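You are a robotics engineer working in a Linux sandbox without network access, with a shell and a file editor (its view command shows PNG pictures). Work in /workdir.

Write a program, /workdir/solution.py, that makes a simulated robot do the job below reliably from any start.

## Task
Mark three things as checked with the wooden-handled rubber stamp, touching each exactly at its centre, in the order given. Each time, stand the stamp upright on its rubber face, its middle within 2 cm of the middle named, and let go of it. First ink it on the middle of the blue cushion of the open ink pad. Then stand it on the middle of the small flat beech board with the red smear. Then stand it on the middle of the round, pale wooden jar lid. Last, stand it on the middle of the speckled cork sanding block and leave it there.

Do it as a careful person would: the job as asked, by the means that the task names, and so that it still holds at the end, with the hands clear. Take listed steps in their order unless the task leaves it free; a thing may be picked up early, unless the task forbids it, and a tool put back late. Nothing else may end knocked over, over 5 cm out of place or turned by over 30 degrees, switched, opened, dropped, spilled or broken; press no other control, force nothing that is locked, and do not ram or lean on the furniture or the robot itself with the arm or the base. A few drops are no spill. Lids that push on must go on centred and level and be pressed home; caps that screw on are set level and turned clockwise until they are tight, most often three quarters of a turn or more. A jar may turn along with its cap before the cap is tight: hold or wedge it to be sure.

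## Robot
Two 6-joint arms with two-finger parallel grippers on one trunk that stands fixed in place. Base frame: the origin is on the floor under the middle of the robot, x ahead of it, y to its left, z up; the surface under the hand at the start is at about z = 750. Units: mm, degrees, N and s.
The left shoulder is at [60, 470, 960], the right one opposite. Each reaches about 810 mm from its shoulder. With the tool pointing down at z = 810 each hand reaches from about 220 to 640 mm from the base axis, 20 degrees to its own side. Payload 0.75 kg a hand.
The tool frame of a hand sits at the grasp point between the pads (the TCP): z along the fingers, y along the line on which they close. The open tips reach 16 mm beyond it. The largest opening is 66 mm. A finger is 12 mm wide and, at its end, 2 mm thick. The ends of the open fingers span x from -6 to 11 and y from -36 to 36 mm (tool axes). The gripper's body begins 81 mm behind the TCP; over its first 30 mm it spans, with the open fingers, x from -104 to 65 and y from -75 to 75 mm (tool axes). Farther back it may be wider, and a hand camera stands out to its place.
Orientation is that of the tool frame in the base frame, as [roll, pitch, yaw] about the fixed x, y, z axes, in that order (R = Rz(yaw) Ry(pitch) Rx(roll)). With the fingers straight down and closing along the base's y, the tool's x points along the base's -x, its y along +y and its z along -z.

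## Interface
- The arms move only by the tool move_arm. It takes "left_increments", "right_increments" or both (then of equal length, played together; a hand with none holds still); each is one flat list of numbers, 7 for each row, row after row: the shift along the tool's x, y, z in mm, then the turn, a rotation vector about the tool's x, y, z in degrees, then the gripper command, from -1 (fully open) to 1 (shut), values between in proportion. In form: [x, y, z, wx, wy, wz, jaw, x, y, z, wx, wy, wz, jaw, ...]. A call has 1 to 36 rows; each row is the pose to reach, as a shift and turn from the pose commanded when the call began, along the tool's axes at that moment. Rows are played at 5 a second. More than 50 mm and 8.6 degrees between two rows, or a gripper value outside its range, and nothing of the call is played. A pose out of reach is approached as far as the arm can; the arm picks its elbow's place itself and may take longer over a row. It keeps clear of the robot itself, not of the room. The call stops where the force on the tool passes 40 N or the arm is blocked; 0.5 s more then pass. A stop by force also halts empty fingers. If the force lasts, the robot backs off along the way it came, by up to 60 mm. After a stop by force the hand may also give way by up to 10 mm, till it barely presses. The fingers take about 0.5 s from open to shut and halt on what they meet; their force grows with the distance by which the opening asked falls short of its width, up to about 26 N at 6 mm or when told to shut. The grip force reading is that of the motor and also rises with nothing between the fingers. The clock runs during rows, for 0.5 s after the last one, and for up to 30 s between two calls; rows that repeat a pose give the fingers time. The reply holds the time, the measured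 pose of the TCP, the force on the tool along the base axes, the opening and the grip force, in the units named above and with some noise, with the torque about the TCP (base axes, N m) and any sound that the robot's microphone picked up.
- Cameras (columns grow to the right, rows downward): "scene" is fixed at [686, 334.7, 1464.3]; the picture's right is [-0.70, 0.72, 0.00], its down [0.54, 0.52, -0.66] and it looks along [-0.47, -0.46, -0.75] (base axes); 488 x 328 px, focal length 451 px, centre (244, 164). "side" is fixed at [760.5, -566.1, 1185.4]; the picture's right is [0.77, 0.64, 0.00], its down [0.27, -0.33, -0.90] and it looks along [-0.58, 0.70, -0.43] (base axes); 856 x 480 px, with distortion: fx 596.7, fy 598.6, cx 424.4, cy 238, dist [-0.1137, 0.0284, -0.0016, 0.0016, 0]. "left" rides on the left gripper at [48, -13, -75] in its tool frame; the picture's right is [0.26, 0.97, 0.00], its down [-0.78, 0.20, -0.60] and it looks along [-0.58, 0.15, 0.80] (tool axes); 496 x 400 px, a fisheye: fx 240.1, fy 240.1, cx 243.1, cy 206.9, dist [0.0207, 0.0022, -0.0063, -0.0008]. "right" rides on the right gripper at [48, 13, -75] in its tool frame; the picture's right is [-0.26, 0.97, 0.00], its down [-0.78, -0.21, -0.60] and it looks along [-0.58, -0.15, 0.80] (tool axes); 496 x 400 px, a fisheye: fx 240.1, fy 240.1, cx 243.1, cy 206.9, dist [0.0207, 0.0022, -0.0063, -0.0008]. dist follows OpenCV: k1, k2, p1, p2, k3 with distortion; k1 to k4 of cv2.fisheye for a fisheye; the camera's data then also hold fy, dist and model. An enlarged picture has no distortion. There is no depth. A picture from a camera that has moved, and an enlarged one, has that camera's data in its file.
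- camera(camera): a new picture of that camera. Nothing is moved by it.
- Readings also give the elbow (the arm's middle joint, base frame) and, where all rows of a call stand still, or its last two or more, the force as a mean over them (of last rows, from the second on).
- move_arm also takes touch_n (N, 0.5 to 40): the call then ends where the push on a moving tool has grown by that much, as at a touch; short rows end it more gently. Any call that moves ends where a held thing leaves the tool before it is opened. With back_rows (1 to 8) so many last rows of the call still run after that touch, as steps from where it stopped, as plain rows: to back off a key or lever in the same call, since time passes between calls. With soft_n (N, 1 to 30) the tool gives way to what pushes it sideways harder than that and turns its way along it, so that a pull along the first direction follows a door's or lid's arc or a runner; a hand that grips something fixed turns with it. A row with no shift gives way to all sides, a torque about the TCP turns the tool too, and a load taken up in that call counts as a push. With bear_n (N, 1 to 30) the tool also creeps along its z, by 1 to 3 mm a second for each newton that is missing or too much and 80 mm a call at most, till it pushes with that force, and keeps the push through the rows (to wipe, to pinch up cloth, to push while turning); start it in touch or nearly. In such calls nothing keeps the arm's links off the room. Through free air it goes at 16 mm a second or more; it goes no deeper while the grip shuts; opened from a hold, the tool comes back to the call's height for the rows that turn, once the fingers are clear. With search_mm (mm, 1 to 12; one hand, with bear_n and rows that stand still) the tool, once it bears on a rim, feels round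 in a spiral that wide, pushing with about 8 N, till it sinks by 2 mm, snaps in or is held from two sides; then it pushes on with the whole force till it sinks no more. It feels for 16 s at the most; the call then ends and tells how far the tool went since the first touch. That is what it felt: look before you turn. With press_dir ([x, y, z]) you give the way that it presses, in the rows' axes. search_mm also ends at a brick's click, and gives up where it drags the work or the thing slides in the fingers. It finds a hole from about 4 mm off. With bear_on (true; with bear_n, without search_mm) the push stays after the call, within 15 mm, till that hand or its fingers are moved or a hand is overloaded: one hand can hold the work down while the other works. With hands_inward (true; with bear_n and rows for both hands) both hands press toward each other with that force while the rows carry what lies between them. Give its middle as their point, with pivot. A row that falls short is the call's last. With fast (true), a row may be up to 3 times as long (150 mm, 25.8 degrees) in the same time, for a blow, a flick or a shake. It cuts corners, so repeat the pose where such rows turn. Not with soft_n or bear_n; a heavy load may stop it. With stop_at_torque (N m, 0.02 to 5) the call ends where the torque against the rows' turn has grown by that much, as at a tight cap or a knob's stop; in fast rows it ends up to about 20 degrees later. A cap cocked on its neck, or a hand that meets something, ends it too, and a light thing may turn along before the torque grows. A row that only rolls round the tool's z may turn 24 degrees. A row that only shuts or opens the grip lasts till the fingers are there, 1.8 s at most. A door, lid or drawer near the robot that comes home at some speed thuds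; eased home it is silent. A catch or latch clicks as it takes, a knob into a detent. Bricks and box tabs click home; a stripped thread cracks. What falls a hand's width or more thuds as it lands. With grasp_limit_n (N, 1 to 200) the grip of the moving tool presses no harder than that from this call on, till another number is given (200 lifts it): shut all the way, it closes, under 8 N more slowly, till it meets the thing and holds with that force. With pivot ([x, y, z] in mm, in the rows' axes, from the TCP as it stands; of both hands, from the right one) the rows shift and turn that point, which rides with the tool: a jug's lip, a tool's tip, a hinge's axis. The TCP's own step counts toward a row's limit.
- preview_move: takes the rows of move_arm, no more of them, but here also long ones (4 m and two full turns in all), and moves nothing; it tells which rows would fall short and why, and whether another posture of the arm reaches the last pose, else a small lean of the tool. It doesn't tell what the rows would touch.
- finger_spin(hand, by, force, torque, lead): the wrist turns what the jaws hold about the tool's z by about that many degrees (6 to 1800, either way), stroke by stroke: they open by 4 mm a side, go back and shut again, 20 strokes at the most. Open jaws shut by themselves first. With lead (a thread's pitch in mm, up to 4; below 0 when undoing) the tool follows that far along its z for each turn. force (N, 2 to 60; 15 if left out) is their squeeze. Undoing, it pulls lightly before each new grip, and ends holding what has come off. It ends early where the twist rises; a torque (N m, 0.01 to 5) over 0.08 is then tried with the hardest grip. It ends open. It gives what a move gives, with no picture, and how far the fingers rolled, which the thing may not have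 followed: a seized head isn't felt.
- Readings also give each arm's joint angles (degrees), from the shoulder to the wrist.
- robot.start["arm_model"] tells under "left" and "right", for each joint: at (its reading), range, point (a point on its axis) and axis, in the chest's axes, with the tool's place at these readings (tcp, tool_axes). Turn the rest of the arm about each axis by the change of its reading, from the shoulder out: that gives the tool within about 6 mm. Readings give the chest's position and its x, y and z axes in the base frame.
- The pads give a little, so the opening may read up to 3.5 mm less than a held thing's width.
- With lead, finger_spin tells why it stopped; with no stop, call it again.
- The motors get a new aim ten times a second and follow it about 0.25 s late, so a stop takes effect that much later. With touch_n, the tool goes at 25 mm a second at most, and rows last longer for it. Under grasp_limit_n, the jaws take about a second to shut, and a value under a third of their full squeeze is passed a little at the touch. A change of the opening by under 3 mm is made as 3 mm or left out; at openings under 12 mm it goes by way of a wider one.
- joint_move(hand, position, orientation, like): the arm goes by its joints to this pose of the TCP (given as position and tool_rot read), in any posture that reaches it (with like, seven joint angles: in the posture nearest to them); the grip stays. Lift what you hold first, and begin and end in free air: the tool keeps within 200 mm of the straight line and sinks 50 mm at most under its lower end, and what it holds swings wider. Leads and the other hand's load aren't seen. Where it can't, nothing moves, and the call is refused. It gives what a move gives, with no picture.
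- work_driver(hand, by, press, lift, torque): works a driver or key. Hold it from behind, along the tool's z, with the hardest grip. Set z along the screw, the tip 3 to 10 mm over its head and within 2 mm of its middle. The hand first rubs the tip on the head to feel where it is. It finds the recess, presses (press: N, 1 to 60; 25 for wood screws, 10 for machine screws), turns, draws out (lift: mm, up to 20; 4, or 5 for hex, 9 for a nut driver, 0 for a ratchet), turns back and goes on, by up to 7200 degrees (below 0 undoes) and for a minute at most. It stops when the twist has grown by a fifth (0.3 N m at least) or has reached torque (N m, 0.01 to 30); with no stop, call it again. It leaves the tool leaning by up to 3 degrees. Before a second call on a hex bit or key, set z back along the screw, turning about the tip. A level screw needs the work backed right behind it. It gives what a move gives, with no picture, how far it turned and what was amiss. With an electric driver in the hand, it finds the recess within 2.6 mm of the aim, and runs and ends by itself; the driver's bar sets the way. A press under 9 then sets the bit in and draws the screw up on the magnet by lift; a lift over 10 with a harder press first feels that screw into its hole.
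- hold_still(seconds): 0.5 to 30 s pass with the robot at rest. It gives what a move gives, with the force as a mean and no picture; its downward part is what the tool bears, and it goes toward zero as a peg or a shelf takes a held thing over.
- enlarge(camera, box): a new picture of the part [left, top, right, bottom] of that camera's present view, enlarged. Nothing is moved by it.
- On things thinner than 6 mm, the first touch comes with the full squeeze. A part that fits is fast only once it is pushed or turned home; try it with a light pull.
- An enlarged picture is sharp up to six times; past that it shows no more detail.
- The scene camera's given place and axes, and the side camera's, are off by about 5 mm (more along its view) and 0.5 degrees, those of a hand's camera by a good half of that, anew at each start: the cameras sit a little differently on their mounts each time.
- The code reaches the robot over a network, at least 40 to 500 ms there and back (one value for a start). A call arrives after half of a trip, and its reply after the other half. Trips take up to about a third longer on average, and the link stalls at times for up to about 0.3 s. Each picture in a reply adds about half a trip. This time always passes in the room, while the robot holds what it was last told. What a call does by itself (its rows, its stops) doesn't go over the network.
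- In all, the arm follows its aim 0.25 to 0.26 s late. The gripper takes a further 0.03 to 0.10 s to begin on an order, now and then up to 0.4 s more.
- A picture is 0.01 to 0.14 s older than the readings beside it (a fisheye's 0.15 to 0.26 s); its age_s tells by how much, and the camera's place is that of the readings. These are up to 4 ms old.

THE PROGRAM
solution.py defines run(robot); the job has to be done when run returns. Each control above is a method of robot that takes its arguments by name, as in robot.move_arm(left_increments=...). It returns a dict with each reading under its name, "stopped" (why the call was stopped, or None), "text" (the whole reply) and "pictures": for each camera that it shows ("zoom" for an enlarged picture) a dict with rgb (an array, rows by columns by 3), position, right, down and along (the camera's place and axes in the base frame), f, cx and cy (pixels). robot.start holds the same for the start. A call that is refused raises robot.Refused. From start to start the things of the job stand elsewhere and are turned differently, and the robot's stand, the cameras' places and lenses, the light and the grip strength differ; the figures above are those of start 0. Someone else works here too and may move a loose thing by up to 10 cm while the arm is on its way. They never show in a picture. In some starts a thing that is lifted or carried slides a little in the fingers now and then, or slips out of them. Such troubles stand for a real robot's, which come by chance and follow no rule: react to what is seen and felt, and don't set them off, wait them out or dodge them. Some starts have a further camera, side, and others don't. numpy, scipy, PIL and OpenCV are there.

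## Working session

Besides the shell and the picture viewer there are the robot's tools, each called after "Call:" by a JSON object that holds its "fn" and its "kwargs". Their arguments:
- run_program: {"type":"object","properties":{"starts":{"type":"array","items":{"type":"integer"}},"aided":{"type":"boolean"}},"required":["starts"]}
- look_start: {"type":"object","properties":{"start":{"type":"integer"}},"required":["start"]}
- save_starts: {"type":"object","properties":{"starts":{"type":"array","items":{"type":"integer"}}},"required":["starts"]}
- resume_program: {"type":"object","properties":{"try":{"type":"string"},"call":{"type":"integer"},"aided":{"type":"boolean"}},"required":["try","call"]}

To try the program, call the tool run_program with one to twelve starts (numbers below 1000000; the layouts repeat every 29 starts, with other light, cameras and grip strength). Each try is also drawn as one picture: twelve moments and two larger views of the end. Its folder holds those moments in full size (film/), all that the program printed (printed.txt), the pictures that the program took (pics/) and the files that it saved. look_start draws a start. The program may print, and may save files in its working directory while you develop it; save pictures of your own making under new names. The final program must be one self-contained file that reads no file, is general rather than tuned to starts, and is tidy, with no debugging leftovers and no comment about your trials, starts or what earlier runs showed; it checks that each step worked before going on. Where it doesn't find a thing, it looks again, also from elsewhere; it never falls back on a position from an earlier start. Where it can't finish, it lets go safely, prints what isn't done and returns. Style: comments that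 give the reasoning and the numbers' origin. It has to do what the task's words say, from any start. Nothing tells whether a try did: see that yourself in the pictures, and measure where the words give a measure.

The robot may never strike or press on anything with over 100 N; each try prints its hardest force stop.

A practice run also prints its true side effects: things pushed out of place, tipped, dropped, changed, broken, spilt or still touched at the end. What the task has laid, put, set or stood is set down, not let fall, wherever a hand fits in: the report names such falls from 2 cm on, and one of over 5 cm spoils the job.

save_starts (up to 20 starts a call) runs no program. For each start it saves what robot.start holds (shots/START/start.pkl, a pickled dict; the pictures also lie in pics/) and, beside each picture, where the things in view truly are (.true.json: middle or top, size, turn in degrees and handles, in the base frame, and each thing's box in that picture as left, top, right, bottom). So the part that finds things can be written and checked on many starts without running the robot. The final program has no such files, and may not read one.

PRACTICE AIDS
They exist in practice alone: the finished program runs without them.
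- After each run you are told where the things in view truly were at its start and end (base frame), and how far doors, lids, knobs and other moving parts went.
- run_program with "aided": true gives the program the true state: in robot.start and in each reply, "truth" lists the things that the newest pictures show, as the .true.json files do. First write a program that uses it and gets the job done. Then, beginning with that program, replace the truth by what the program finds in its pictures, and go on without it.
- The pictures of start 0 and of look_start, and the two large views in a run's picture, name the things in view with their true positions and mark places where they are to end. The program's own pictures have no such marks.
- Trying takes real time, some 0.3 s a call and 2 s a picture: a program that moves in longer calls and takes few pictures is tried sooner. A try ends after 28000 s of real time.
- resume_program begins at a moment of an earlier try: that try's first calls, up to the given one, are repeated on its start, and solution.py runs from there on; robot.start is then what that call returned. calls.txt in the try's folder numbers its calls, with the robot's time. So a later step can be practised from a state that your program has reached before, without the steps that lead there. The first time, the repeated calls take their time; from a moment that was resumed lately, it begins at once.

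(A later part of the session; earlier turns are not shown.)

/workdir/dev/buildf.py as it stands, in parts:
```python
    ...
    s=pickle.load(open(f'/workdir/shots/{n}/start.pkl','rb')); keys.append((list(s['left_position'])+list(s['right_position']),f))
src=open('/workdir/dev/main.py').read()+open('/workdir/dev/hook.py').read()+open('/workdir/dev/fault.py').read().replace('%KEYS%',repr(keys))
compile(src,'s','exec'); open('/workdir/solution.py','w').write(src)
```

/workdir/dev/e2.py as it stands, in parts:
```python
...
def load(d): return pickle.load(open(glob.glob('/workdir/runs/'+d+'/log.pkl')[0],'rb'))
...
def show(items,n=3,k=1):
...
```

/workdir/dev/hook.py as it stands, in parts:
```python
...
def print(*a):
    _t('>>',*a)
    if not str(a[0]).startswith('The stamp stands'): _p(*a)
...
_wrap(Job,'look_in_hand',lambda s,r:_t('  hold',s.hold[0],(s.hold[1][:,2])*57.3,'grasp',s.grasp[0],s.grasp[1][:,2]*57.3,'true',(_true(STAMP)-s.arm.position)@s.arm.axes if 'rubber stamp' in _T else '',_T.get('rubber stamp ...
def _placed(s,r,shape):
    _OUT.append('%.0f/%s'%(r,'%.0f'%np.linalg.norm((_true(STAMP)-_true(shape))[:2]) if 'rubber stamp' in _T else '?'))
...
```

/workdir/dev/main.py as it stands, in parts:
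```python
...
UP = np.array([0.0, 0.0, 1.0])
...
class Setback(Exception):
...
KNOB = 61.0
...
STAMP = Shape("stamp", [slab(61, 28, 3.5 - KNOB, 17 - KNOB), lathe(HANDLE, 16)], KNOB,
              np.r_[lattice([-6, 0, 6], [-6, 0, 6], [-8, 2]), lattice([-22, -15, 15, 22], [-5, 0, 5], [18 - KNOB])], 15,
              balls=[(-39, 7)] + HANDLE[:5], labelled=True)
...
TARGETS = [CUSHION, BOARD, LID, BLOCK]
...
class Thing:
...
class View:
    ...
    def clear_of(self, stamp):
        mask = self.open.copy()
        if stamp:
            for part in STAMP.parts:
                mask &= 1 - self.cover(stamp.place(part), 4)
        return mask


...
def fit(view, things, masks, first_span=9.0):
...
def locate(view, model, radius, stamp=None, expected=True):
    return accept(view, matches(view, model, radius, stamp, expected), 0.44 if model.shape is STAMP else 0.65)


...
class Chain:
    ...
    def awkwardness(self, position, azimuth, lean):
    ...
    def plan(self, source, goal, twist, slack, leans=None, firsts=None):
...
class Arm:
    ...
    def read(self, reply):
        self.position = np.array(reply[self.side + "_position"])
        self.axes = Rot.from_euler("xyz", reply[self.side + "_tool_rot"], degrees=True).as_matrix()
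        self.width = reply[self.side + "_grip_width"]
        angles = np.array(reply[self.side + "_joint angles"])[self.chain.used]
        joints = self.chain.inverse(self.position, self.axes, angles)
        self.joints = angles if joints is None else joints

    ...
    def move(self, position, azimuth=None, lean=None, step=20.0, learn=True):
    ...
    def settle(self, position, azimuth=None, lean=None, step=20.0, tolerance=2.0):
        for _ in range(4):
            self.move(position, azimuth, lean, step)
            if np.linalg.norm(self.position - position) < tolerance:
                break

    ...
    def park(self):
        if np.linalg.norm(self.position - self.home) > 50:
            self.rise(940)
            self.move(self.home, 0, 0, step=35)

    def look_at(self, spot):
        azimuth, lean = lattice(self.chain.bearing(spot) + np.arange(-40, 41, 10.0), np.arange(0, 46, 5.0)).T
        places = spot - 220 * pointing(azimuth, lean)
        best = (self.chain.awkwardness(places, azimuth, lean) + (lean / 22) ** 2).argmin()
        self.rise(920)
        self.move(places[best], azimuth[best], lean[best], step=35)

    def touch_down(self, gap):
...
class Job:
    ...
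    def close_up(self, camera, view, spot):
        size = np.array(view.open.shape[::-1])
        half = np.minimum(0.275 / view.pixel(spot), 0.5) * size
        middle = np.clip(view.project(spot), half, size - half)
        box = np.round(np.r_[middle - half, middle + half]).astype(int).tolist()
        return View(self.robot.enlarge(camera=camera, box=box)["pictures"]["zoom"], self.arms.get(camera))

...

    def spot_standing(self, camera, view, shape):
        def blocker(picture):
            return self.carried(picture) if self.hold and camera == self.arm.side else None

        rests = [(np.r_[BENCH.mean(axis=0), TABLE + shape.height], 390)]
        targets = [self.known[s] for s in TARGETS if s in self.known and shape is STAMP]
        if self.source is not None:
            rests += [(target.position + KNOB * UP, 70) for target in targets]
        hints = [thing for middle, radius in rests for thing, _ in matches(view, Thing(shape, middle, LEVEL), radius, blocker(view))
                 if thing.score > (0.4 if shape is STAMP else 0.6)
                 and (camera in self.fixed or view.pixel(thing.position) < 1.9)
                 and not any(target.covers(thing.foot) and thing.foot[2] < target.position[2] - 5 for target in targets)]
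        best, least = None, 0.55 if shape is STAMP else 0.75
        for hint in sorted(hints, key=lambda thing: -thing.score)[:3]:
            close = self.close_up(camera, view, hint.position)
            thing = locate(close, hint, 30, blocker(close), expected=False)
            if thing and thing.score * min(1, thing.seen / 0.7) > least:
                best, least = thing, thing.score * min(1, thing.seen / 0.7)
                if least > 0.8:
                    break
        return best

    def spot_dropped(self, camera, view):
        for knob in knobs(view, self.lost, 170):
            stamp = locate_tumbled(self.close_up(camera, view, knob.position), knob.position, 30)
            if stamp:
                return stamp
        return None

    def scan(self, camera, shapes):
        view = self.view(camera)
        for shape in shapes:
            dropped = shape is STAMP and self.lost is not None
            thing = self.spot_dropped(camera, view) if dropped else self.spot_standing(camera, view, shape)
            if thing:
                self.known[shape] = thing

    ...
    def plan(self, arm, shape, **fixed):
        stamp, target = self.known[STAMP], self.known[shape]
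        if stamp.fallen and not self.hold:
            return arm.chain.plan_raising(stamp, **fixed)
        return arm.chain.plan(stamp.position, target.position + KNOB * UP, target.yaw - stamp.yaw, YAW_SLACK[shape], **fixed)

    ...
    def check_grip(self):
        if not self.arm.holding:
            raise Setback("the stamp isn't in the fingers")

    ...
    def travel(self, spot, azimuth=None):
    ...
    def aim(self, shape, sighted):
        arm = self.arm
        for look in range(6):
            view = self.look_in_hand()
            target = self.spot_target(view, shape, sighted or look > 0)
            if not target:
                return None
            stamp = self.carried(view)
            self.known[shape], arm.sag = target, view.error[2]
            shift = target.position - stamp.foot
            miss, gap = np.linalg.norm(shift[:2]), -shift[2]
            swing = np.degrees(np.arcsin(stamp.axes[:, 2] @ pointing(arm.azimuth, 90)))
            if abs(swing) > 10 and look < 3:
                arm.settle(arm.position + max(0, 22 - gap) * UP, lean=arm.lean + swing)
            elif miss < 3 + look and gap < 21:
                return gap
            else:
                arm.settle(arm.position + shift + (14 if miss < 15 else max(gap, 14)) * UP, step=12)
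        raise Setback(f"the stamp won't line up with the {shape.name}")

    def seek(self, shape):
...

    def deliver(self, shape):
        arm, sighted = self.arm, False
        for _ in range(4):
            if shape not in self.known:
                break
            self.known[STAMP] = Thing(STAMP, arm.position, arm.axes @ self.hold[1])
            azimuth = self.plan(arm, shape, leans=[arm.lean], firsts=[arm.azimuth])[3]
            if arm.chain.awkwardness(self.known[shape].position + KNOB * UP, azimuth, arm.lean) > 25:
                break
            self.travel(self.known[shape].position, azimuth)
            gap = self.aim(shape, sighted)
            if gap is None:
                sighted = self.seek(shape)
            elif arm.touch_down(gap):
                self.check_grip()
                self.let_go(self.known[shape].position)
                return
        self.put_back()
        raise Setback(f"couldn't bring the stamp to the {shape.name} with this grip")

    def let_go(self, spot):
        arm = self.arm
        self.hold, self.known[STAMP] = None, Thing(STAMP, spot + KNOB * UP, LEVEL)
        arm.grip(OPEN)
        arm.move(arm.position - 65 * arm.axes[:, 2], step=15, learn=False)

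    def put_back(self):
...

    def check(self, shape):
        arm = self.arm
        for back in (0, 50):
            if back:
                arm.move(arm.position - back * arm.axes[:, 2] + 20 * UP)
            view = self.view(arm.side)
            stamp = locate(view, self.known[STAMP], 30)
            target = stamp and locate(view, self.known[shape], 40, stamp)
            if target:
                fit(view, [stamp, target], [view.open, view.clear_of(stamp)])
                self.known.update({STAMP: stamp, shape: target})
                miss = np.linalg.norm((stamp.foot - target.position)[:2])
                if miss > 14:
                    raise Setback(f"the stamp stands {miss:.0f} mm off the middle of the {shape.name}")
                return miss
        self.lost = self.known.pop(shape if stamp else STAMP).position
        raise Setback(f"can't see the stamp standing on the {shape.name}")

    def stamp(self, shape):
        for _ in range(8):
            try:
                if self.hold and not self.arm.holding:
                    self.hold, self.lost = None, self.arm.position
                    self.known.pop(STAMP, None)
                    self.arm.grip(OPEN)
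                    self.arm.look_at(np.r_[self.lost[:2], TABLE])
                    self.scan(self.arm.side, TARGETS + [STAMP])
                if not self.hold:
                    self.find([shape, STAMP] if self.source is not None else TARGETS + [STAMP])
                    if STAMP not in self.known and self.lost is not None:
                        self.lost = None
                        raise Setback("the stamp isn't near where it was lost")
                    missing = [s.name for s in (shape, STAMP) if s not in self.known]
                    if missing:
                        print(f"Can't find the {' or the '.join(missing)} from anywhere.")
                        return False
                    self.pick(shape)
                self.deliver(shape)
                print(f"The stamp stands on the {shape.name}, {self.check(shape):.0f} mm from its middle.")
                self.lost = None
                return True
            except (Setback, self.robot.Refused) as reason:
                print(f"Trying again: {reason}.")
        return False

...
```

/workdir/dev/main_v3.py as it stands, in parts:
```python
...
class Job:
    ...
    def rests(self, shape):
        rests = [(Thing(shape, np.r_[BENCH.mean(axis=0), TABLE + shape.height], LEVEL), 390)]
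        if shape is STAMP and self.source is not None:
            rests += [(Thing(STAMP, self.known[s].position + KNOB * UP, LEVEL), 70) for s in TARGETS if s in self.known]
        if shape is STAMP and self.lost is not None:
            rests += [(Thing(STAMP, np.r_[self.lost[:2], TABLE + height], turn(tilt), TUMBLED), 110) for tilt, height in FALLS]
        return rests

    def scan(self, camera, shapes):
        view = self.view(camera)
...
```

```bash
cd /workdir && grep -n -A70 "after drop" runs/019_start0/trace.txt | cut -c1-230 | head -90; echo; grep -n -A60 "after drop" runs/019_start7/trace.txt | cut -c1-260 | head -64
```

```text
34:42s after drop [401.   31.2 864.5] 0.0 {'name': 'rubber stamp', 'centre': [448.0, -53.0, 781.0], 'size': [62.0, 32.0, 78.0], 'yaw': -141.0, 'tilt': 61, 'foot_top_z': [748.0, 814.0], 'handles': [[460.0, -67.0, 791.0]], 'c': arra
35-42s >> Trying again: injected drop.
36-43s   grip -1.0 65.5 true tilt 61
37-46s VIEW 14 _stamp/scan ('left', array([377.4,  64. , 964.9]), -52, 10, 65.5)
38-46s VIEW 15 scan/spot_standing/close_up ('left', array([377.4,  64. , 964.9]), -52, 10, 65.5)
39-46s     locate blue cushion [396.7  85.7 764. ] tilt 0 yaw 89 score 1.00 seen 1.00 spread 0.5 cam [ 0.5 -0.9  0.4] err [ 5.7 -0.3 -0. ]
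40-46s VIEW 16 scan/spot_standing/close_up ('left', array([377.4,  64. , 964.9]), -52, 10, 65.5)
41-46s     locate beech board [515.8  16.9 762. ] tilt 0 yaw 44 score 0.98 seen 0.90 spread 0.5 cam [-0.7 -0.  -2.1] err [4.8 0.9 0. ]
42-46s VIEW 17 scan/spot_standing/close_up ('left', array([377.4,  64. , 964.9]), -52, 10, 65.5)
43-46s     locate jar lid [ 488.6 -111.5  775. ] tilt 0 yaw 3 score 0.86 seen 1.00 spread 0.5 cam [-0.9  0.7 -0.2] err [ 8.6 -1.5 -0. ]
44-46s VIEW 18 scan/spot_standing/close_up ('left', array([377.4,  64. , 964.9]), -52, 10, 65.5)
45-46s     locate cork block [ 325.6 -123.7  780. ] tilt 0 yaw 117 score 1.00 seen 0.56 spread 1.0 cam [-1.   0.4 -0.7] err [10.6 -7.7 -0. ]
46-46s VIEW 19 scan/spot_dropped/close_up ('left', array([377.4,  64. , 964.9]), -52, 10, 65.5)
47-46s     NOT FOUND tumbled [495.8 189.3 770. ] true [460. -67. 791.]
48-46s VIEW 20 scan/spot_dropped/close_up ('left', array([377.4,  64. , 964.9]), -52, 10, 65.5)
49-46s     NOT FOUND tumbled [499.3 -70.8 795. ] true [460. -67. 791.]
50-46s VIEW 21 scan/spot_dropped/close_up ('left', array([377.4,  64. , 964.9]), -52, 10, 65.5)
51-46s     NOT FOUND tumbled [433.7 -71.3 820. ] true [460. -67. 791.]
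52-51s VIEW 22 find/scan ('left', array([389.6, 147.4, 970.2]), -44, 0, 65.5)
53-51s VIEW 23 find/scan/spot_dropped/close_up ('left', array([389.6, 147.4, 970.2]), -44, 0, 65.5)
54-51s     NOT FOUND tumbled [488.1 -39.8 820. ] true [460. -67. 791.]
55-51s VIEW 24 find/scan/spot_dropped/close_up ('left', array([389.6, 147.4, 970.2]), -44, 0, 65.5)
56-51s     NOT FOUND tumbled [481.5  29.7 770. ] true [460. -67. 791.]
57-51s VIEW 25 find/scan/spot_dropped/close_up ('left', array([389.6, 147.4, 970.2]), -44, 0, 65.5)
58-51s     NOT FOUND tumbled [492.7  86.1 820. ] true [460. -67. 791.]
59-59s VIEW 26 find/scan ('right', array([ 386.9, -130.6,  971.4]), 46, 0, 66.1)
60-59s VIEW 27 find/scan/spot_dropped/close_up ('right', array([ 386.9, -130.6,  971.4]), 46, 0, 66.1)
61-59s     tumbled stamp [455.7 -67.9 810.9] tilt 58 yaw 39 score 0.80 seen 1.00 spread 0.6 cam [ 0.4 -0.6  0.9] err [-4.3 -0.9 19.9]
62-66s   settle [462. -74. 911.] [-1.7  2.2 -1.9]
63-66s VIEW 28 pick/approach/spot_stamp ('right', array([460.1, -71.9, 908.6]), -45, -5, 66.1)
64-66s     tumbled stamp [457.7 -59.  791.1] tilt 60 yaw 39 score 0.79 seen 1.00 spread 0.6 cam [ 0.3  0.1 -1.1] err [-2.3  8.   0.1]
65-66s     NOT FOUND blue cushion [396.7  85.7 764. ] []
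66-75s   settle [475. -89. 885.] [0.5 0.3 0.1]
67-75s VIEW 29 pick/approach/spot_stamp ('right', array([475.3, -88.3, 885.1]), 120, 20, 66.1)
68-75s     tumbled stamp [390.9 -56.4 768. ] tilt 88 yaw 45 score 0.88 seen 0.71 spread 0.8 cam [ 0.6  0.7 -0. ] err [ 5.9 -2.4  2. ]
69-75s     locate blue cushion [393.9  87.5 764. ] tilt 0 yaw 87 score 1.00 seen 1.00 spread 1.0 cam [ 1.2  0.9 -0.1] err [ 2.9  1.5 -0. ]
70-85s   settle [409. -75. 865.] [-0.6 -0.3 -0. ]
71-85s VIEW 30 pick/approach/spot_stamp ('right', array([408.6, -75. , 864.6]), -45, -15, 66.1)
72-85s     tumbled stamp [383.4 -48.9 768.2] tilt 86 yaw 45 score 0.96 seen 1.00 spread 0.5 cam [-0.3  0.2 -0.7] err [-1.6  5.1  2.2]
73-85s     NOT FOUND blue cushion [393.9  87.5 764. ] [(0.0, 0.4), (0.0, 0.4), (0.0, 0.47), (0.0, 0.42)]
74-89s   settle [393. -58. 817.] [0.2 0.7 0.5]
75-89s VIEW 31 _pick/pick/spot_stamp ('right', array([392.9, -57.2, 817.7]), -45, -15, 66.1)
76-89s     locate stamp [382.6 -48.5 768.8] tilt 85 yaw 46 score 0.92 seen 1.00 spread 0.5 cam [-0.1  0.  -0.9] err [-2.4  5.5  2.8]
77-90s   settle [384. -50. 776.] [ 0.6 -0.8  0.6]
78-90s VIEW 32 _pick/pick/spot_stamp ('right', array([384.5, -50.6, 777. ]), -45, -15, 66.1)
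79-90s     locate stamp [381.7 -48.2 768.4] tilt 85 yaw 46 score 0.95 seen 1.00 spread 0.5 cam [ 0.  -0.  -0.8] err [-3.3  5.8  2.4]
80-92s   grip 1.0 29.9 true tilt 89
81-95s   settle [384. -50. 862.] [-1.9 -0.8 -2.6]
82-97s   grip 1.0 31.0 true tilt 16
83-100s   grip 1.0 29.9 true tilt 16
84-107s   settle [393.  86. 868.] [-0.2 -2.  -2. ]
85-107s VIEW 33 aim/look_in_hand ('right', array([392.8,  84.3, 866.2]), 54, 20, 29.9)
86-107s     inhand stamp [393.5  85.7 858. ] tilt 18 yaw 145 score 0.83 seen 0.91 spread 0.5 cam [ 0.5  0.8 -0.6] err [-6.5  1.7  3. ]
87-107s   hold [1.2 0.1 7.7] [ -2.   -2.5 -57.2] grasp [1.6 0.  8.5] [-19.6   0.  -53.8] true [ 0.1 -6.  11.9] 19
88-107s     locate blue cushion [389.6  91.5 763.9] tilt 0 yaw 87 score 1.00 seen 0.69 spread 0.6 cam [ 0.3 -0.   0.4] err [-1.4  5.5 -0.1]
89-107s >> Trying again: the right arm can't reach [393.  84. 866.].
90-110s   settle [378.  74. 849.] [0.5 0.  0.1]
91-110s VIEW 34 aim/look_in_hand ('right', array([379. ,  74.2, 849.3]), 50, 20, 29.9)
92-110s     inhand stamp [380.1  75.6 842.5] tilt 19 yaw 142 score 0.81 seen 0.91 spread 0.6 cam [ 0.7 -0.   0.7] err [-6.9  2.6  5.5]
93-110s   hold [1.  0.  7.7] [ -2.7  -3.3 -57.1] grasp [1.6 0.  8.5] [-19.6   0.  -53.8] true [ 0.3 -6.8 13. ] 18
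94-110s     locate blue cushion [388.5  91.6 763.9] tilt 0 yaw 87 score 1.00 seen 0.64 spread 0.6 cam [0.2 0.1 0.2] err [-2.5  5.6 -0.1]
95-110s >> Trying again: the right arm can't reach [379.  74. 851.].
96-112s   settle [380.  73. 849.] [ 2.  -0.3  3.2]
97-112s VIEW 35 aim/look_in_hand ('right', array([381.9,  73.1, 852.7]), 55, 20, 29.9)
98-112s     inhand stamp [382.9  74.9 845.9] tilt 15 yaw 146 score 0.74 seen 0.92 spread 0.7 cam [-0.6  0.6  0.2] err [-6.1  1.9  4.9]
99-112s   hold [0.4 0.2 7.3] [ -4.1  -3.2 -57.1] grasp [1.6 0.  8.5] [-19.6   0.  -53.8] true [ 0.3 -5.8 12.4] 18
100-112s     locate blue cushion [389.   91.4 763.9] tilt 0 yaw 87 score 1.00 seen 0.64 spread 0.6 cam [ 0.1 -0.   0.3] err [-2.   5.4 -0.1]
101-112s >> Trying again: the right arm can't reach [382.  73. 853.].
102-113s   settle [381.  74. 849.] [ 2.3  0.2 -3.7]
103-113s VIEW 36 aim/look_in_hand ('right', array([383.4,  74.2, 845.6]), 55, 20, 29.9)
104-113s     inhand stamp [384.2  76.  838.6] tilt 15 yaw 147 score 0.72 seen 0.91 spread 0.6 cam [-0.9  0.7  0.5] err [-6.8  2.   4.6]

65:60s after drop [389.   73.  840.3] 0.0 {'name': 'rubber stamp', 'centre': [418.0, 98.0, 766.0], 'size': [62.0, 32.0, 78.0], 'yaw': -100.0, 'tilt': 89, 'foot_top_z': [749.0, 782.0], 'handles': [[439.0, 94.0, 766.0]], 'c': array([418.,  98., 766.])}
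66-60s >> Trying again: injected drop.
67-61s   grip -1.0 65.8 true tilt 89
68-64s VIEW 20 _stamp/scan ('left', array([373.7,  87.9, 967.5]), -50, 5, 65.8)
69-64s VIEW 21 scan/spot_standing/close_up ('left', array([373.7,  87.9, 967.5]), -50, 5, 65.8)
70-64s     locate blue cushion [308.2 137.9 764. ] tilt 0 yaw 86 score 1.00 seen 0.96 spread 0.5 cam [1.  1.4 1.3] err [-11.8 -14.1  -0. ]
71-64s VIEW 22 scan/spot_standing/close_up ('left', array([373.7,  87.9, 967.5]), -50, 5, 65.8)
72-64s     locate beech board [424.6  19.3 762. ] tilt 0 yaw 78 score 0.88 seen 0.96 spread 0.6 cam [ 2.5 -0.9 -1.1] err [-0.4 -5.7  0. ]
73-64s VIEW 23 scan/spot_standing/close_up ('left', array([373.7,  87.9, 967.5]), -50, 5, 65.8)
74-64s     locate jar lid [ 422.3 -112.1  775. ] tilt 0 yaw 1 score 0.97 seen 0.50 spread 0.7 cam [ 2.9  1.4 -1.1] err [-7.7 -2.1  0. ]
75-64s VIEW 24 scan/spot_standing/close_up ('left', array([373.7,  87.9, 967.5]), -50, 5, 65.8)
76-64s     locate cork block [ 277.5 -176.5  780. ] tilt 0 yaw 145 score 1.00 seen 0.37 spread 1.0 cam [ 0.7 -0.2 -0.6] err [ -2.5 -23.5   0. ]
77-64s VIEW 25 scan/spot_dropped/close_up ('left', array([373.7,  87.9, 967.5]), -50, 5, 65.8)
78-64s     NOT FOUND tumbled [440.9 170.7 770. ] true [439.  94. 766.]
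79-64s VIEW 26 scan/spot_dropped/close_up ('left', array([373.7,  87.9, 967.5]), -50, 5, 65.8)
80-64s     NOT FOUND tumbled [429.9  81.1 770. ] true [439.  94. 766.]
81-64s VIEW 27 scan/spot_dropped/close_up ('left', array([373.7,  87.9, 967.5]), -50, 5, 65.8)
82-64s     NOT FOUND tumbled [545.5 203.  820. ] true [439.  94. 766.]
83-70s VIEW 28 find/scan ('left', array([389.9, 151.7, 971.7]), -44, 0, 65.8)
84-70s VIEW 29 find/scan/spot_dropped/close_up ('left', array([389.9, 151.7, 971.7]), -44, 0, 65.8)
85-70s     NOT FOUND tumbled [446.2 175.5 770. ] true [439.  94. 766.]
86-70s VIEW 30 find/scan/spot_dropped/close_up ('left', array([389.9, 151.7, 971.7]), -44, 0, 65.8)
87-70s     NOT FOUND tumbled [434.1  80.8 770. ] true [439.  94. 766.]
88-78s VIEW 31 find/scan ('right', array([ 390.2, -131.5,  968.2]), 46, 0, 66.0)
89-78s VIEW 32 find/scan/spot_dropped/close_up ('right', array([ 390.2, -131.5,  968.2]), 46, 0, 66.0)
90-78s     NOT FOUND tumbled [559.8 143.  820. ] true [439.  94. 766.]
91-78s VIEW 33 find/scan/spot_dropped/close_up ('right', array([ 390.2, -131.5,  968.2]), 46, 0, 66.0)
92-78s     NOT FOUND tumbled [558.2  52.4 820. ] true [439.  94. 766.]
93-85s VIEW 34 find/scan ('left', array([359. ,  32.9, 963.8]), -56, 10, 65.8)
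94-85s VIEW 35 find/scan/spot_dropped/close_up ('left', array([359. ,  32.9, 963.8]), -56, 10, 65.8)
95-85s     NOT FOUND tumbled [437.1 167.2 770. ] true [439.  94. 766.]
96-85s VIEW 36 find/scan/spot_dropped/close_up ('left', array([359. ,  32.9, 963.8]), -56, 10, 65.8)
97-85s     NOT FOUND tumbled [413.8  79.1 795. ] true [439.  94. 766.]
98-85s VIEW 37 find/scan/spot_dropped/close_up ('left', array([359. ,  32.9, 963.8]), -56, 10, 65.8)
99-85s     NOT FOUND tumbled [481.  114.6 770. ] true [439.  94. 766.]
100-91s VIEW 38 find/scan None
101-91s VIEW 39 find/scan/spot_dropped/close_up None
102-91s     NOT FOUND tumbled [364.1  16.9 820. ] true [439.  94. 766.]
103-91s VIEW 40 find/scan/spot_dropped/close_up None
104-91s     NOT FOUND tumbled [438.1  93.1 770. ] true [439.  94. 766.]
105-91s VIEW 41 find/scan None
106-91s VIEW 42 find/scan/spot_dropped/close_up None
107-91s     tumbled stamp [443.9  96.4 762.8] tilt 105 yaw 133 score 0.77 seen 1.00 spread 1.1 cam [0.1 0.  1.1] err [ 4.9  2.4 -3.2]
108-98s   settle [436.  93. 862.] [0.7 1.5 0. ]
109-98s VIEW 43 pick/approach/spot_stamp ('left', array([436.7,  94.2, 862.4]), 25, 5, 65.8)
110-98s     NOT FOUND tumbled [443.9  96.4 762.8] true [439.  94. 766.]
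111-98s     locate stamp [432.8  83.6 766. ] tilt 98 yaw 85 score 0.46 seen 1.00 spread 0.6 cam [-0.5  0.4 -1.1] err [ -6.2 -10.4  -0. ]
112-98s     locate beech board [422.7  16.8 762. ] tilt 0 yaw 80 score 0.98 seen 0.51 spread 1.0 cam [ 0.4  0.3 -1.5] err [-2.3 -8.2  0. ]
113-103s   settle [424.  85. 866.] [ 0.1 -1.7  3.2]
114-103s VIEW 44 pick/approach/spot_stamp ('left', array([424.3,  83.4, 868.8]), -10, 5, 65.8)
115-103s     NOT FOUND tumbled [432.8  83.6 766. ] true [439.  94. 766.]
116-103s     locate stamp [435.   84.9 764.6] tilt 88 yaw 79 score 0.54 seen 1.00 spread 0.5 cam [-0.2  0.4 -0.8] err [-4.  -9.1 -1.4]
117-103s     locate beech board [422.8  20.8 762. ] tilt 0 yaw 79 score 0.95 seen 0.74 spread 0.6 cam [ 2.7 -0.1 -1.3] err [-2.2 -4.2  0. ]
118-108s   settle [431.  85. 815.] [ 0.1 -1.3 -0.3]
119-108s VIEW 45 _pick/pick/spot_stamp ('left', array([430.9,  83.9, 814.9]), -10, 5, 65.8)
120-108s     locate stamp [435.8  88.3 764.9] tilt 87 yaw 80 score 0.63 seen 1.00 spread 0.5 cam [-0.4  0.1 -0.9] err [-3.2 -5.7 -1.1]
121-113s   settle [435.  88. 773.] [ 1.2 -1.9  6.9]
122-113s VIEW 46 _pick/pick/spot_stamp ('left', array([436.3,  85.8, 779.6]), -10, 5, 65.8)
123-113s     locate stamp [436.4  90.3 764.9] tilt 87 yaw 82 score 0.84 seen 1.00 spread 0.4 cam [-0.1 -0.  -0.9] err [-2.6 -3.7 -1.1]
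124-116s STOP time_s: 115.9
125-left_position: [436.9, 85.4, 780.3]
```

```bash
cd /workdir/dev && python3 - <<'E'
from e2 import *
L=load('019_start0')
for i in (14,22,26,28,29,30):
    t=L[i]['truth']['rubber stamp']; print(i,L[i]['time'],t['centre'],t['yaw'],t.get('tilt'),t['handles'])
show([(L,i) for i in (14,26,27,28,29,30)],3)
E
sed -n 1,200p ../runs/019_start0/calls.txt | cut -c1-150 | sed -n 36,52p
```

```text
14 46.2 [448.0, -53.0, 781.0] -141.0 61 [[460.0, -67.0, 791.0]]
22 51.1 [448.0, -53.0, 781.0] -141.0 61 [[460.0, -67.0, 791.0]]
26 59.1 [448.0, -53.0, 781.0] -141.0 61 [[460.0, -67.0, 791.0]]
28 65.9 [448.0, -53.0, 781.0] -141.0 61 [[460.0, -67.0, 791.0]]
29 74.8 [370.0, -39.0, 766.0] -136.0 89 [[385.0, -54.0, 766.0]]
30 84.6 [370.0, -39.0, 766.0] -136.0 89 [[385.0, -54.0, 766.0]]
36 46.3 s camera
37 46.6 s enlarge
38 47.1 s enlarge
39 47.4 s enlarge
40 47.8 s enlarge
41 48.2 s enlarge
42 49.2 s enlarge
43 49.5 s enlarge
44 51.1 s move_arm
45 51.2 s camera
46 51.5 s enlarge
47 53.4 s enlarge
48 53.5 s enlarge
49 56.3 s move_arm
50 59.1 s move_arm
51 59.2 s camera
52 59.5 s enlarge
```

View /workdir/dev/v.png

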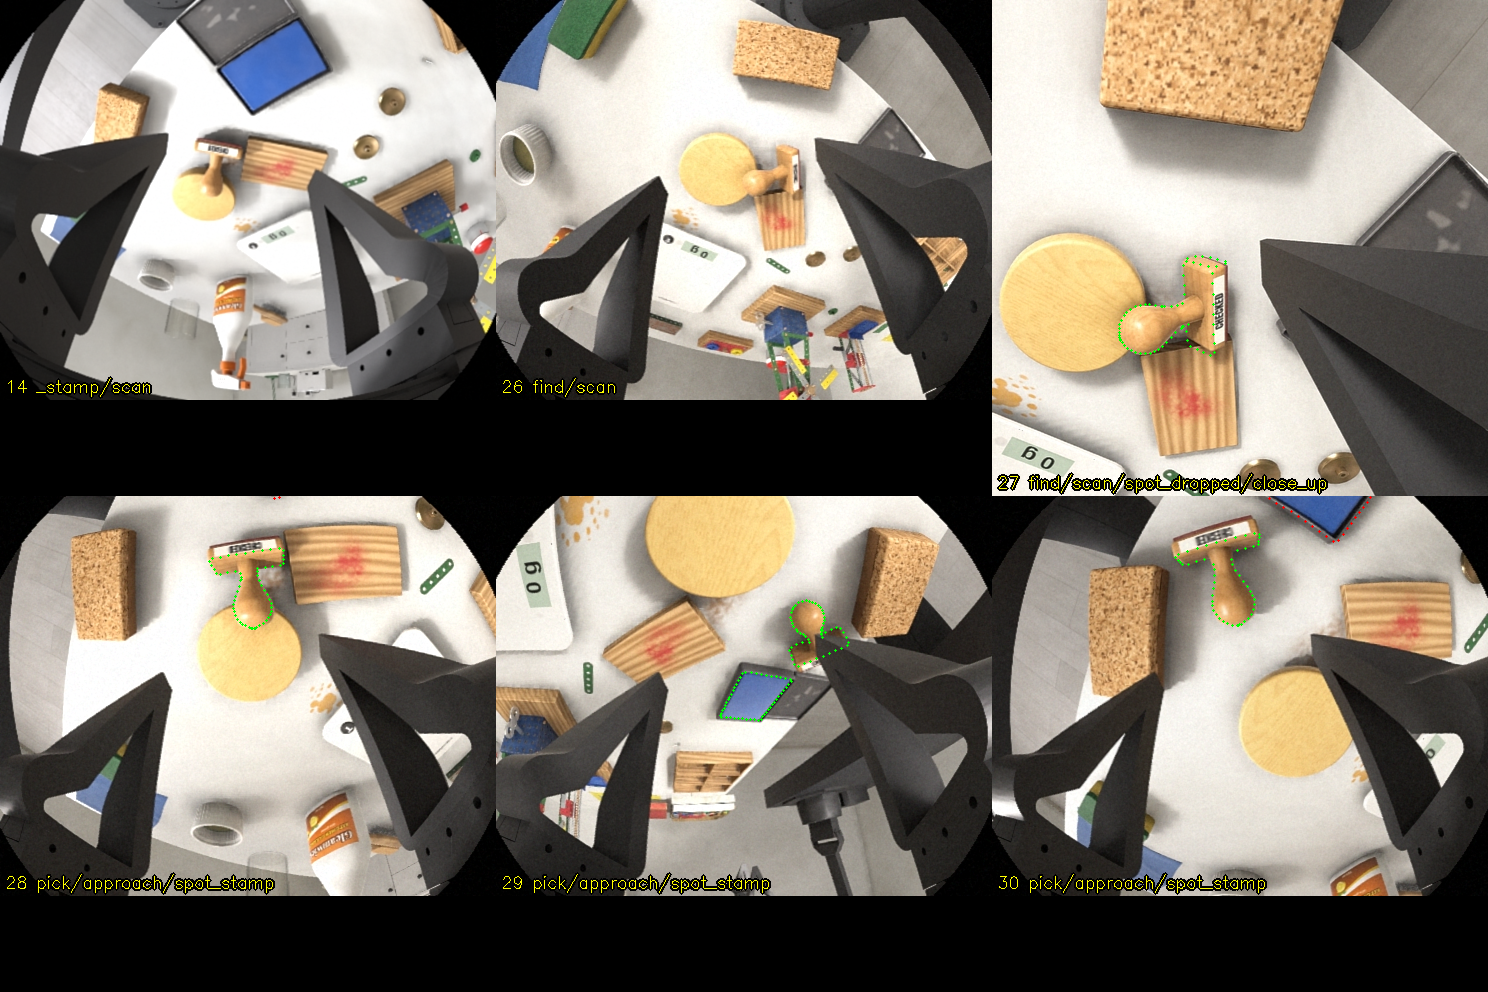

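```bash
cd /workdir && python3 - <<'E'
s=open('dev/main.py').read()
def rep(a,b,count=1):
    global s
    assert s.count(a)>=1,a
    s=s.replace(a,b,count)
def between(a,b,new):
    global s
    i=s.index(a); j=s.index(b,i)
    s=s[:i]+new+s[j:]
rep('''            if abs(swing) > 10 and look < 3:
                arm.settle(arm.position + max(0, 22 - gap) * UP, lean=arm.lean + swing)
''','''            leans = arm.lean + swing * np.linspace(0, 1, 9)
            lean = leans[(arm.chain.awkwardness(arm.position, arm.azimuth, leans) + ((leans - leans[-1]) / 4) ** 2).argmin()]
            if abs(swing) > 10 and abs(lean - arm.lean) > 5 and look < 3:
                arm.settle(arm.position + max(0, 22 - gap) * UP, lean=lean)
''')
between("    def deliver(self","    def let_go(",'''    def deliver(self, shape):
        arm, sighted = self.arm, False
        for _ in range(4):
            if shape not in self.known:
                break
            self.known[STAMP] = Thing(STAMP, arm.position, arm.axes @ self.hold[1])
            azimuth = self.plan(arm, shape, leans=[arm.lean], firsts=[arm.azimuth])[3]
            if arm.chain.awkwardness(self.known[shape].position + KNOB * UP, azimuth, arm.lean) > 25:
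                break
            try:
                self.travel(self.known[shape].position, azimuth)
                gap = self.aim(shape, sighted)
                if gap is None:
                    sighted = self.seek(shape)
                elif arm.touch_down(gap):
                    self.check_grip()
                    break
            except Setback as reason:
                self.check_grip()
                print(f"Starting the carry again: {reason}.")
        self.put_back()
        raise Setback(f"couldn't bring the stamp to the {shape.name} with this grip")

''')
rep('''                elif arm.touch_down(gap):
                    self.check_grip()
                    break
            except Setback as reason:
                self.check_grip()
                print(f"Starting the carry again: {reason}.")
''','''                if gap is None or not arm.touch_down(gap):
                    continue
            except Setback as reason:
                self.check_grip()
                print(f"Starting the carry again: {reason}.")
                continue
            self.check_grip()
            self.let_go(self.known[shape].position)
            return
''')
between("    def check(self, shape)","    def stamp(self",'''    def near_views(self):
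        arm = self.arm
        yield self.view(arm.side)
        arm.move(arm.position - 50 * arm.axes[:, 2] + 20 * UP)
        yield self.view(arm.side)

    def far_views(self):
        arm, spot = self.arm, self.known[STAMP].position - 30 * UP
        arm.park()
        for camera in self.fixed:
            yield self.close_up(camera, self.view(camera), spot)
        arm.look_at(spot)
        yield self.close_up(arm.side, self.view(arm.side), spot)

    def check(self, shape, views):
        stamp = miss = None
        for view in views:
            stamp = locate(view, self.known[STAMP], 40)
            target = stamp and locate(view, self.known[shape], 40, stamp)
            if target:
                fit(view, [stamp, target], [view.open, view.clear_of(stamp)])
                miss = np.linalg.norm((stamp.foot - target.position)[:2])
                if miss < 15:
                    break
        if stamp and target:
            self.known.update({STAMP: stamp, shape: target})
            if miss < 15:
                return miss
            raise Setback(f"the stamp stands {miss:.0f} mm off the middle of the {shape.name}")
        self.lost = self.known.pop(shape if stamp else STAMP).position
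        raise Setback(f"can't see the stamp standing on the {shape.name}")

''')
rep('''                print(f"The stamp stands on the {shape.name}, {self.check(shape):.0f} mm from its middle.")
''','''                miss = self.check(shape, self.near_views())
                if shape is TARGETS[-1]:
                    self.check(shape, self.far_views())
                print(f"The stamp stands on the {shape.name}, {miss:.0f} mm from its middle.")
''')
rep("def spot_standing(self, camera, view, shape):","def spot_standing(self, camera, view, shape, least):")
rep("        best, least = None, 0.55 if shape is STAMP else 0.75\n","        best = None\n")
rep('''            dropped = shape is STAMP and self.lost is not None
            thing = self.spot_dropped(camera, view) if dropped else self.spot_standing(camera, view, shape)
''','''            if shape is STAMP and self.lost is not None:
                thing = self.spot_standing(camera, view, shape, 0.72) or self.spot_dropped(camera, view)
            else:
                thing = self.spot_standing(camera, view, shape, 0.55 if shape is STAMP else 0.75)
''')
open('dev/main.py','w').write(s)
h=open('dev/hook.py').read()
h=h.replace("def _placed(s,r,shape):","def _placed(s,r,shape,*a):")
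open('dev/hook.py','w').write(h)
E
sed -n '/def deliver/,/def let_go/p' dev/main.py; grep -c . runs/019_start9/trace.txt; for n in 9 11 14 2; do echo == $n; grep -A200 "after drop" runs/019_start$n/trace.txt | grep -E "after drop|tumbled|>>" | cut -c1-220 | head -12; done
```

```text
    def deliver(self, shape):
        arm, sighted = self.arm, False
        for _ in range(4):
            if shape not in self.known:
                break
            self.known[STAMP] = Thing(STAMP, arm.position, arm.axes @ self.hold[1])
            azimuth = self.plan(arm, shape, leans=[arm.lean], firsts=[arm.azimuth])[3]
            if arm.chain.awkwardness(self.known[shape].position + KNOB * UP, azimuth, arm.lean) > 25:
                break
            try:
                self.travel(self.known[shape].position, azimuth)
                gap = self.aim(shape, sighted)
                if gap is None:
                    sighted = self.seek(shape)
                if gap is None or not arm.touch_down(gap):
                    continue
            except Setback as reason:
                self.check_grip()
                print(f"Starting the carry again: {reason}.")
                continue
            self.check_grip()
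            self.let_go(self.known[shape].position)
            return
        self.put_back()
        raise Setback(f"couldn't bring the stamp to the {shape.name} with this grip")

    def let_go(self, spot):
179
== 9
49s after drop [367.4 157.1 842.4] 0.0 {'name': 'rubber stamp', 'centre': [361.0, 117.0, 794.0], 'size': [62.0, 32.0, 78.0], 'yaw': -69.0, 'tilt': 11, 'foot_top_z': [750.0, 839.0], 'handles': [[363.0, 113.0, 816.0]], 'c'
49s >> Trying again: injected drop.
55s     tumbled stamp [368.5 113.9 813.9] tilt 14 yaw -64 score 0.90 seen 1.00 spread 0.5 cam [ 0.1 -0.   5.4] err [ 5.5  0.9 -2.1]
62s     tumbled stamp [366.8 112.8 815.8] tilt 13 yaw 110 score 0.88 seen 1.00 spread 0.6 cam [0.1 0.2 4.9] err [ 3.8 -0.2 -0.2]
91s >> The stamp stands on the blue cushion, 5 mm from its middle.
124s >> The stamp stands on the beech board, 4 mm from its middle.
167s >> The stamp stands on the jar lid, 5 mm from its middle.
201s >> The stamp stands on the cork block, 4 mm from its middle.
== 11
126s after drop [ 415.4 -143.3  860. ] 0.0 {'name': 'rubber stamp', 'centre': [441.0, -145.0, 814.0], 'size': [62.0, 32.0, 78.0], 'yaw': -28.0, 'tilt': 0, 'foot_top_z': [775.0, 853.0], 'handles': [[441.0, -145.0, 836.0]]
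126s >> Trying again: injected drop.
130s     tumbled stamp [ 438.6 -139.5  837.6] tilt 1 yaw -28 score 0.78 seen 1.00 spread 0.5 cam [-0.1  0.1 -1.8] err [-2.4  5.5  1.6]
135s     tumbled stamp [ 439.4 -141.8  838.8] tilt 1 yaw -30 score 0.74 seen 1.00 spread 0.6 cam [-0.   0.  -2.1] err [-1.6  3.2  2.8]
156s >> The stamp stands on the cork block, 2 mm from its middle.
== 14
101s after drop [ 471.4 -128.7  855.7] 0.0 {'name': 'rubber stamp', 'centre': [458.0, -79.0, 795.0], 'size': [62.0, 32.0, 78.0], 'yaw': -94.0, 'tilt': 13, 'foot_top_z': [750.0, 839.0], 'handles': [[457.0, -84.0, 816.0]],
101s >> Trying again: injected drop.
107s     tumbled stamp [446.3 -95.9 821.2] tilt 13 yaw 86 score 0.86 seen 1.00 spread 0.6 cam [ 0.2  0.1 -0.7] err [-10.7 -11.9   5.2]
112s     tumbled stamp [448.5 -94.8 825.4] tilt 12 yaw 86 score 0.81 seen 1.00 spread 0.7 cam [ 0.2  0.1 -0. ] err [ -8.5 -10.8   9.4]
138s >> The stamp stands on the jar lid, 8 mm from its middle.
160s >> The stamp stands on the cork block, 2 mm from its middle.
== 2
122s after drop [532.  -71.5 850.3] 0.0 {'name': 'rubber stamp', 'centre': [544.0, -62.0, 783.0], 'size': [62.0, 32.0, 78.0], 'yaw': -168.0, 'tilt': 55, 'foot_top_z': [748.0, 818.0], 'handles': [[547.0, -80.0, 795.0]], '
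122s >> Trying again: injected drop.
128s     tumbled stamp [542.8 -93.1 807.4] tilt 52 yaw 17 score 0.76 seen 1.00 spread 0.6 cam [-0.   0.3  3.5] err [ -4.2 -13.1  12.4]
136s     NOT FOUND tumbled [542.8 -93.1 807.4] true [547. -80. 795.]
152s >> Trying again: the stamp isn't in the fingers.
160s     tumbled stamp [545.5 -95.1 802. ] tilt 54 yaw 17 score 0.74 seen 1.00 spread 0.6 cam [-0.1 -0.2  4.8] err [ -1.5 -15.1   7. ]
169s     NOT FOUND tumbled [545.5 -95.1 802. ] true [547. -80. 795.]
212s >> The stamp stands on the jar lid, 8 mm from its middle.
250s >> The stamp stands on the cork block, 2 mm from its middle.
```

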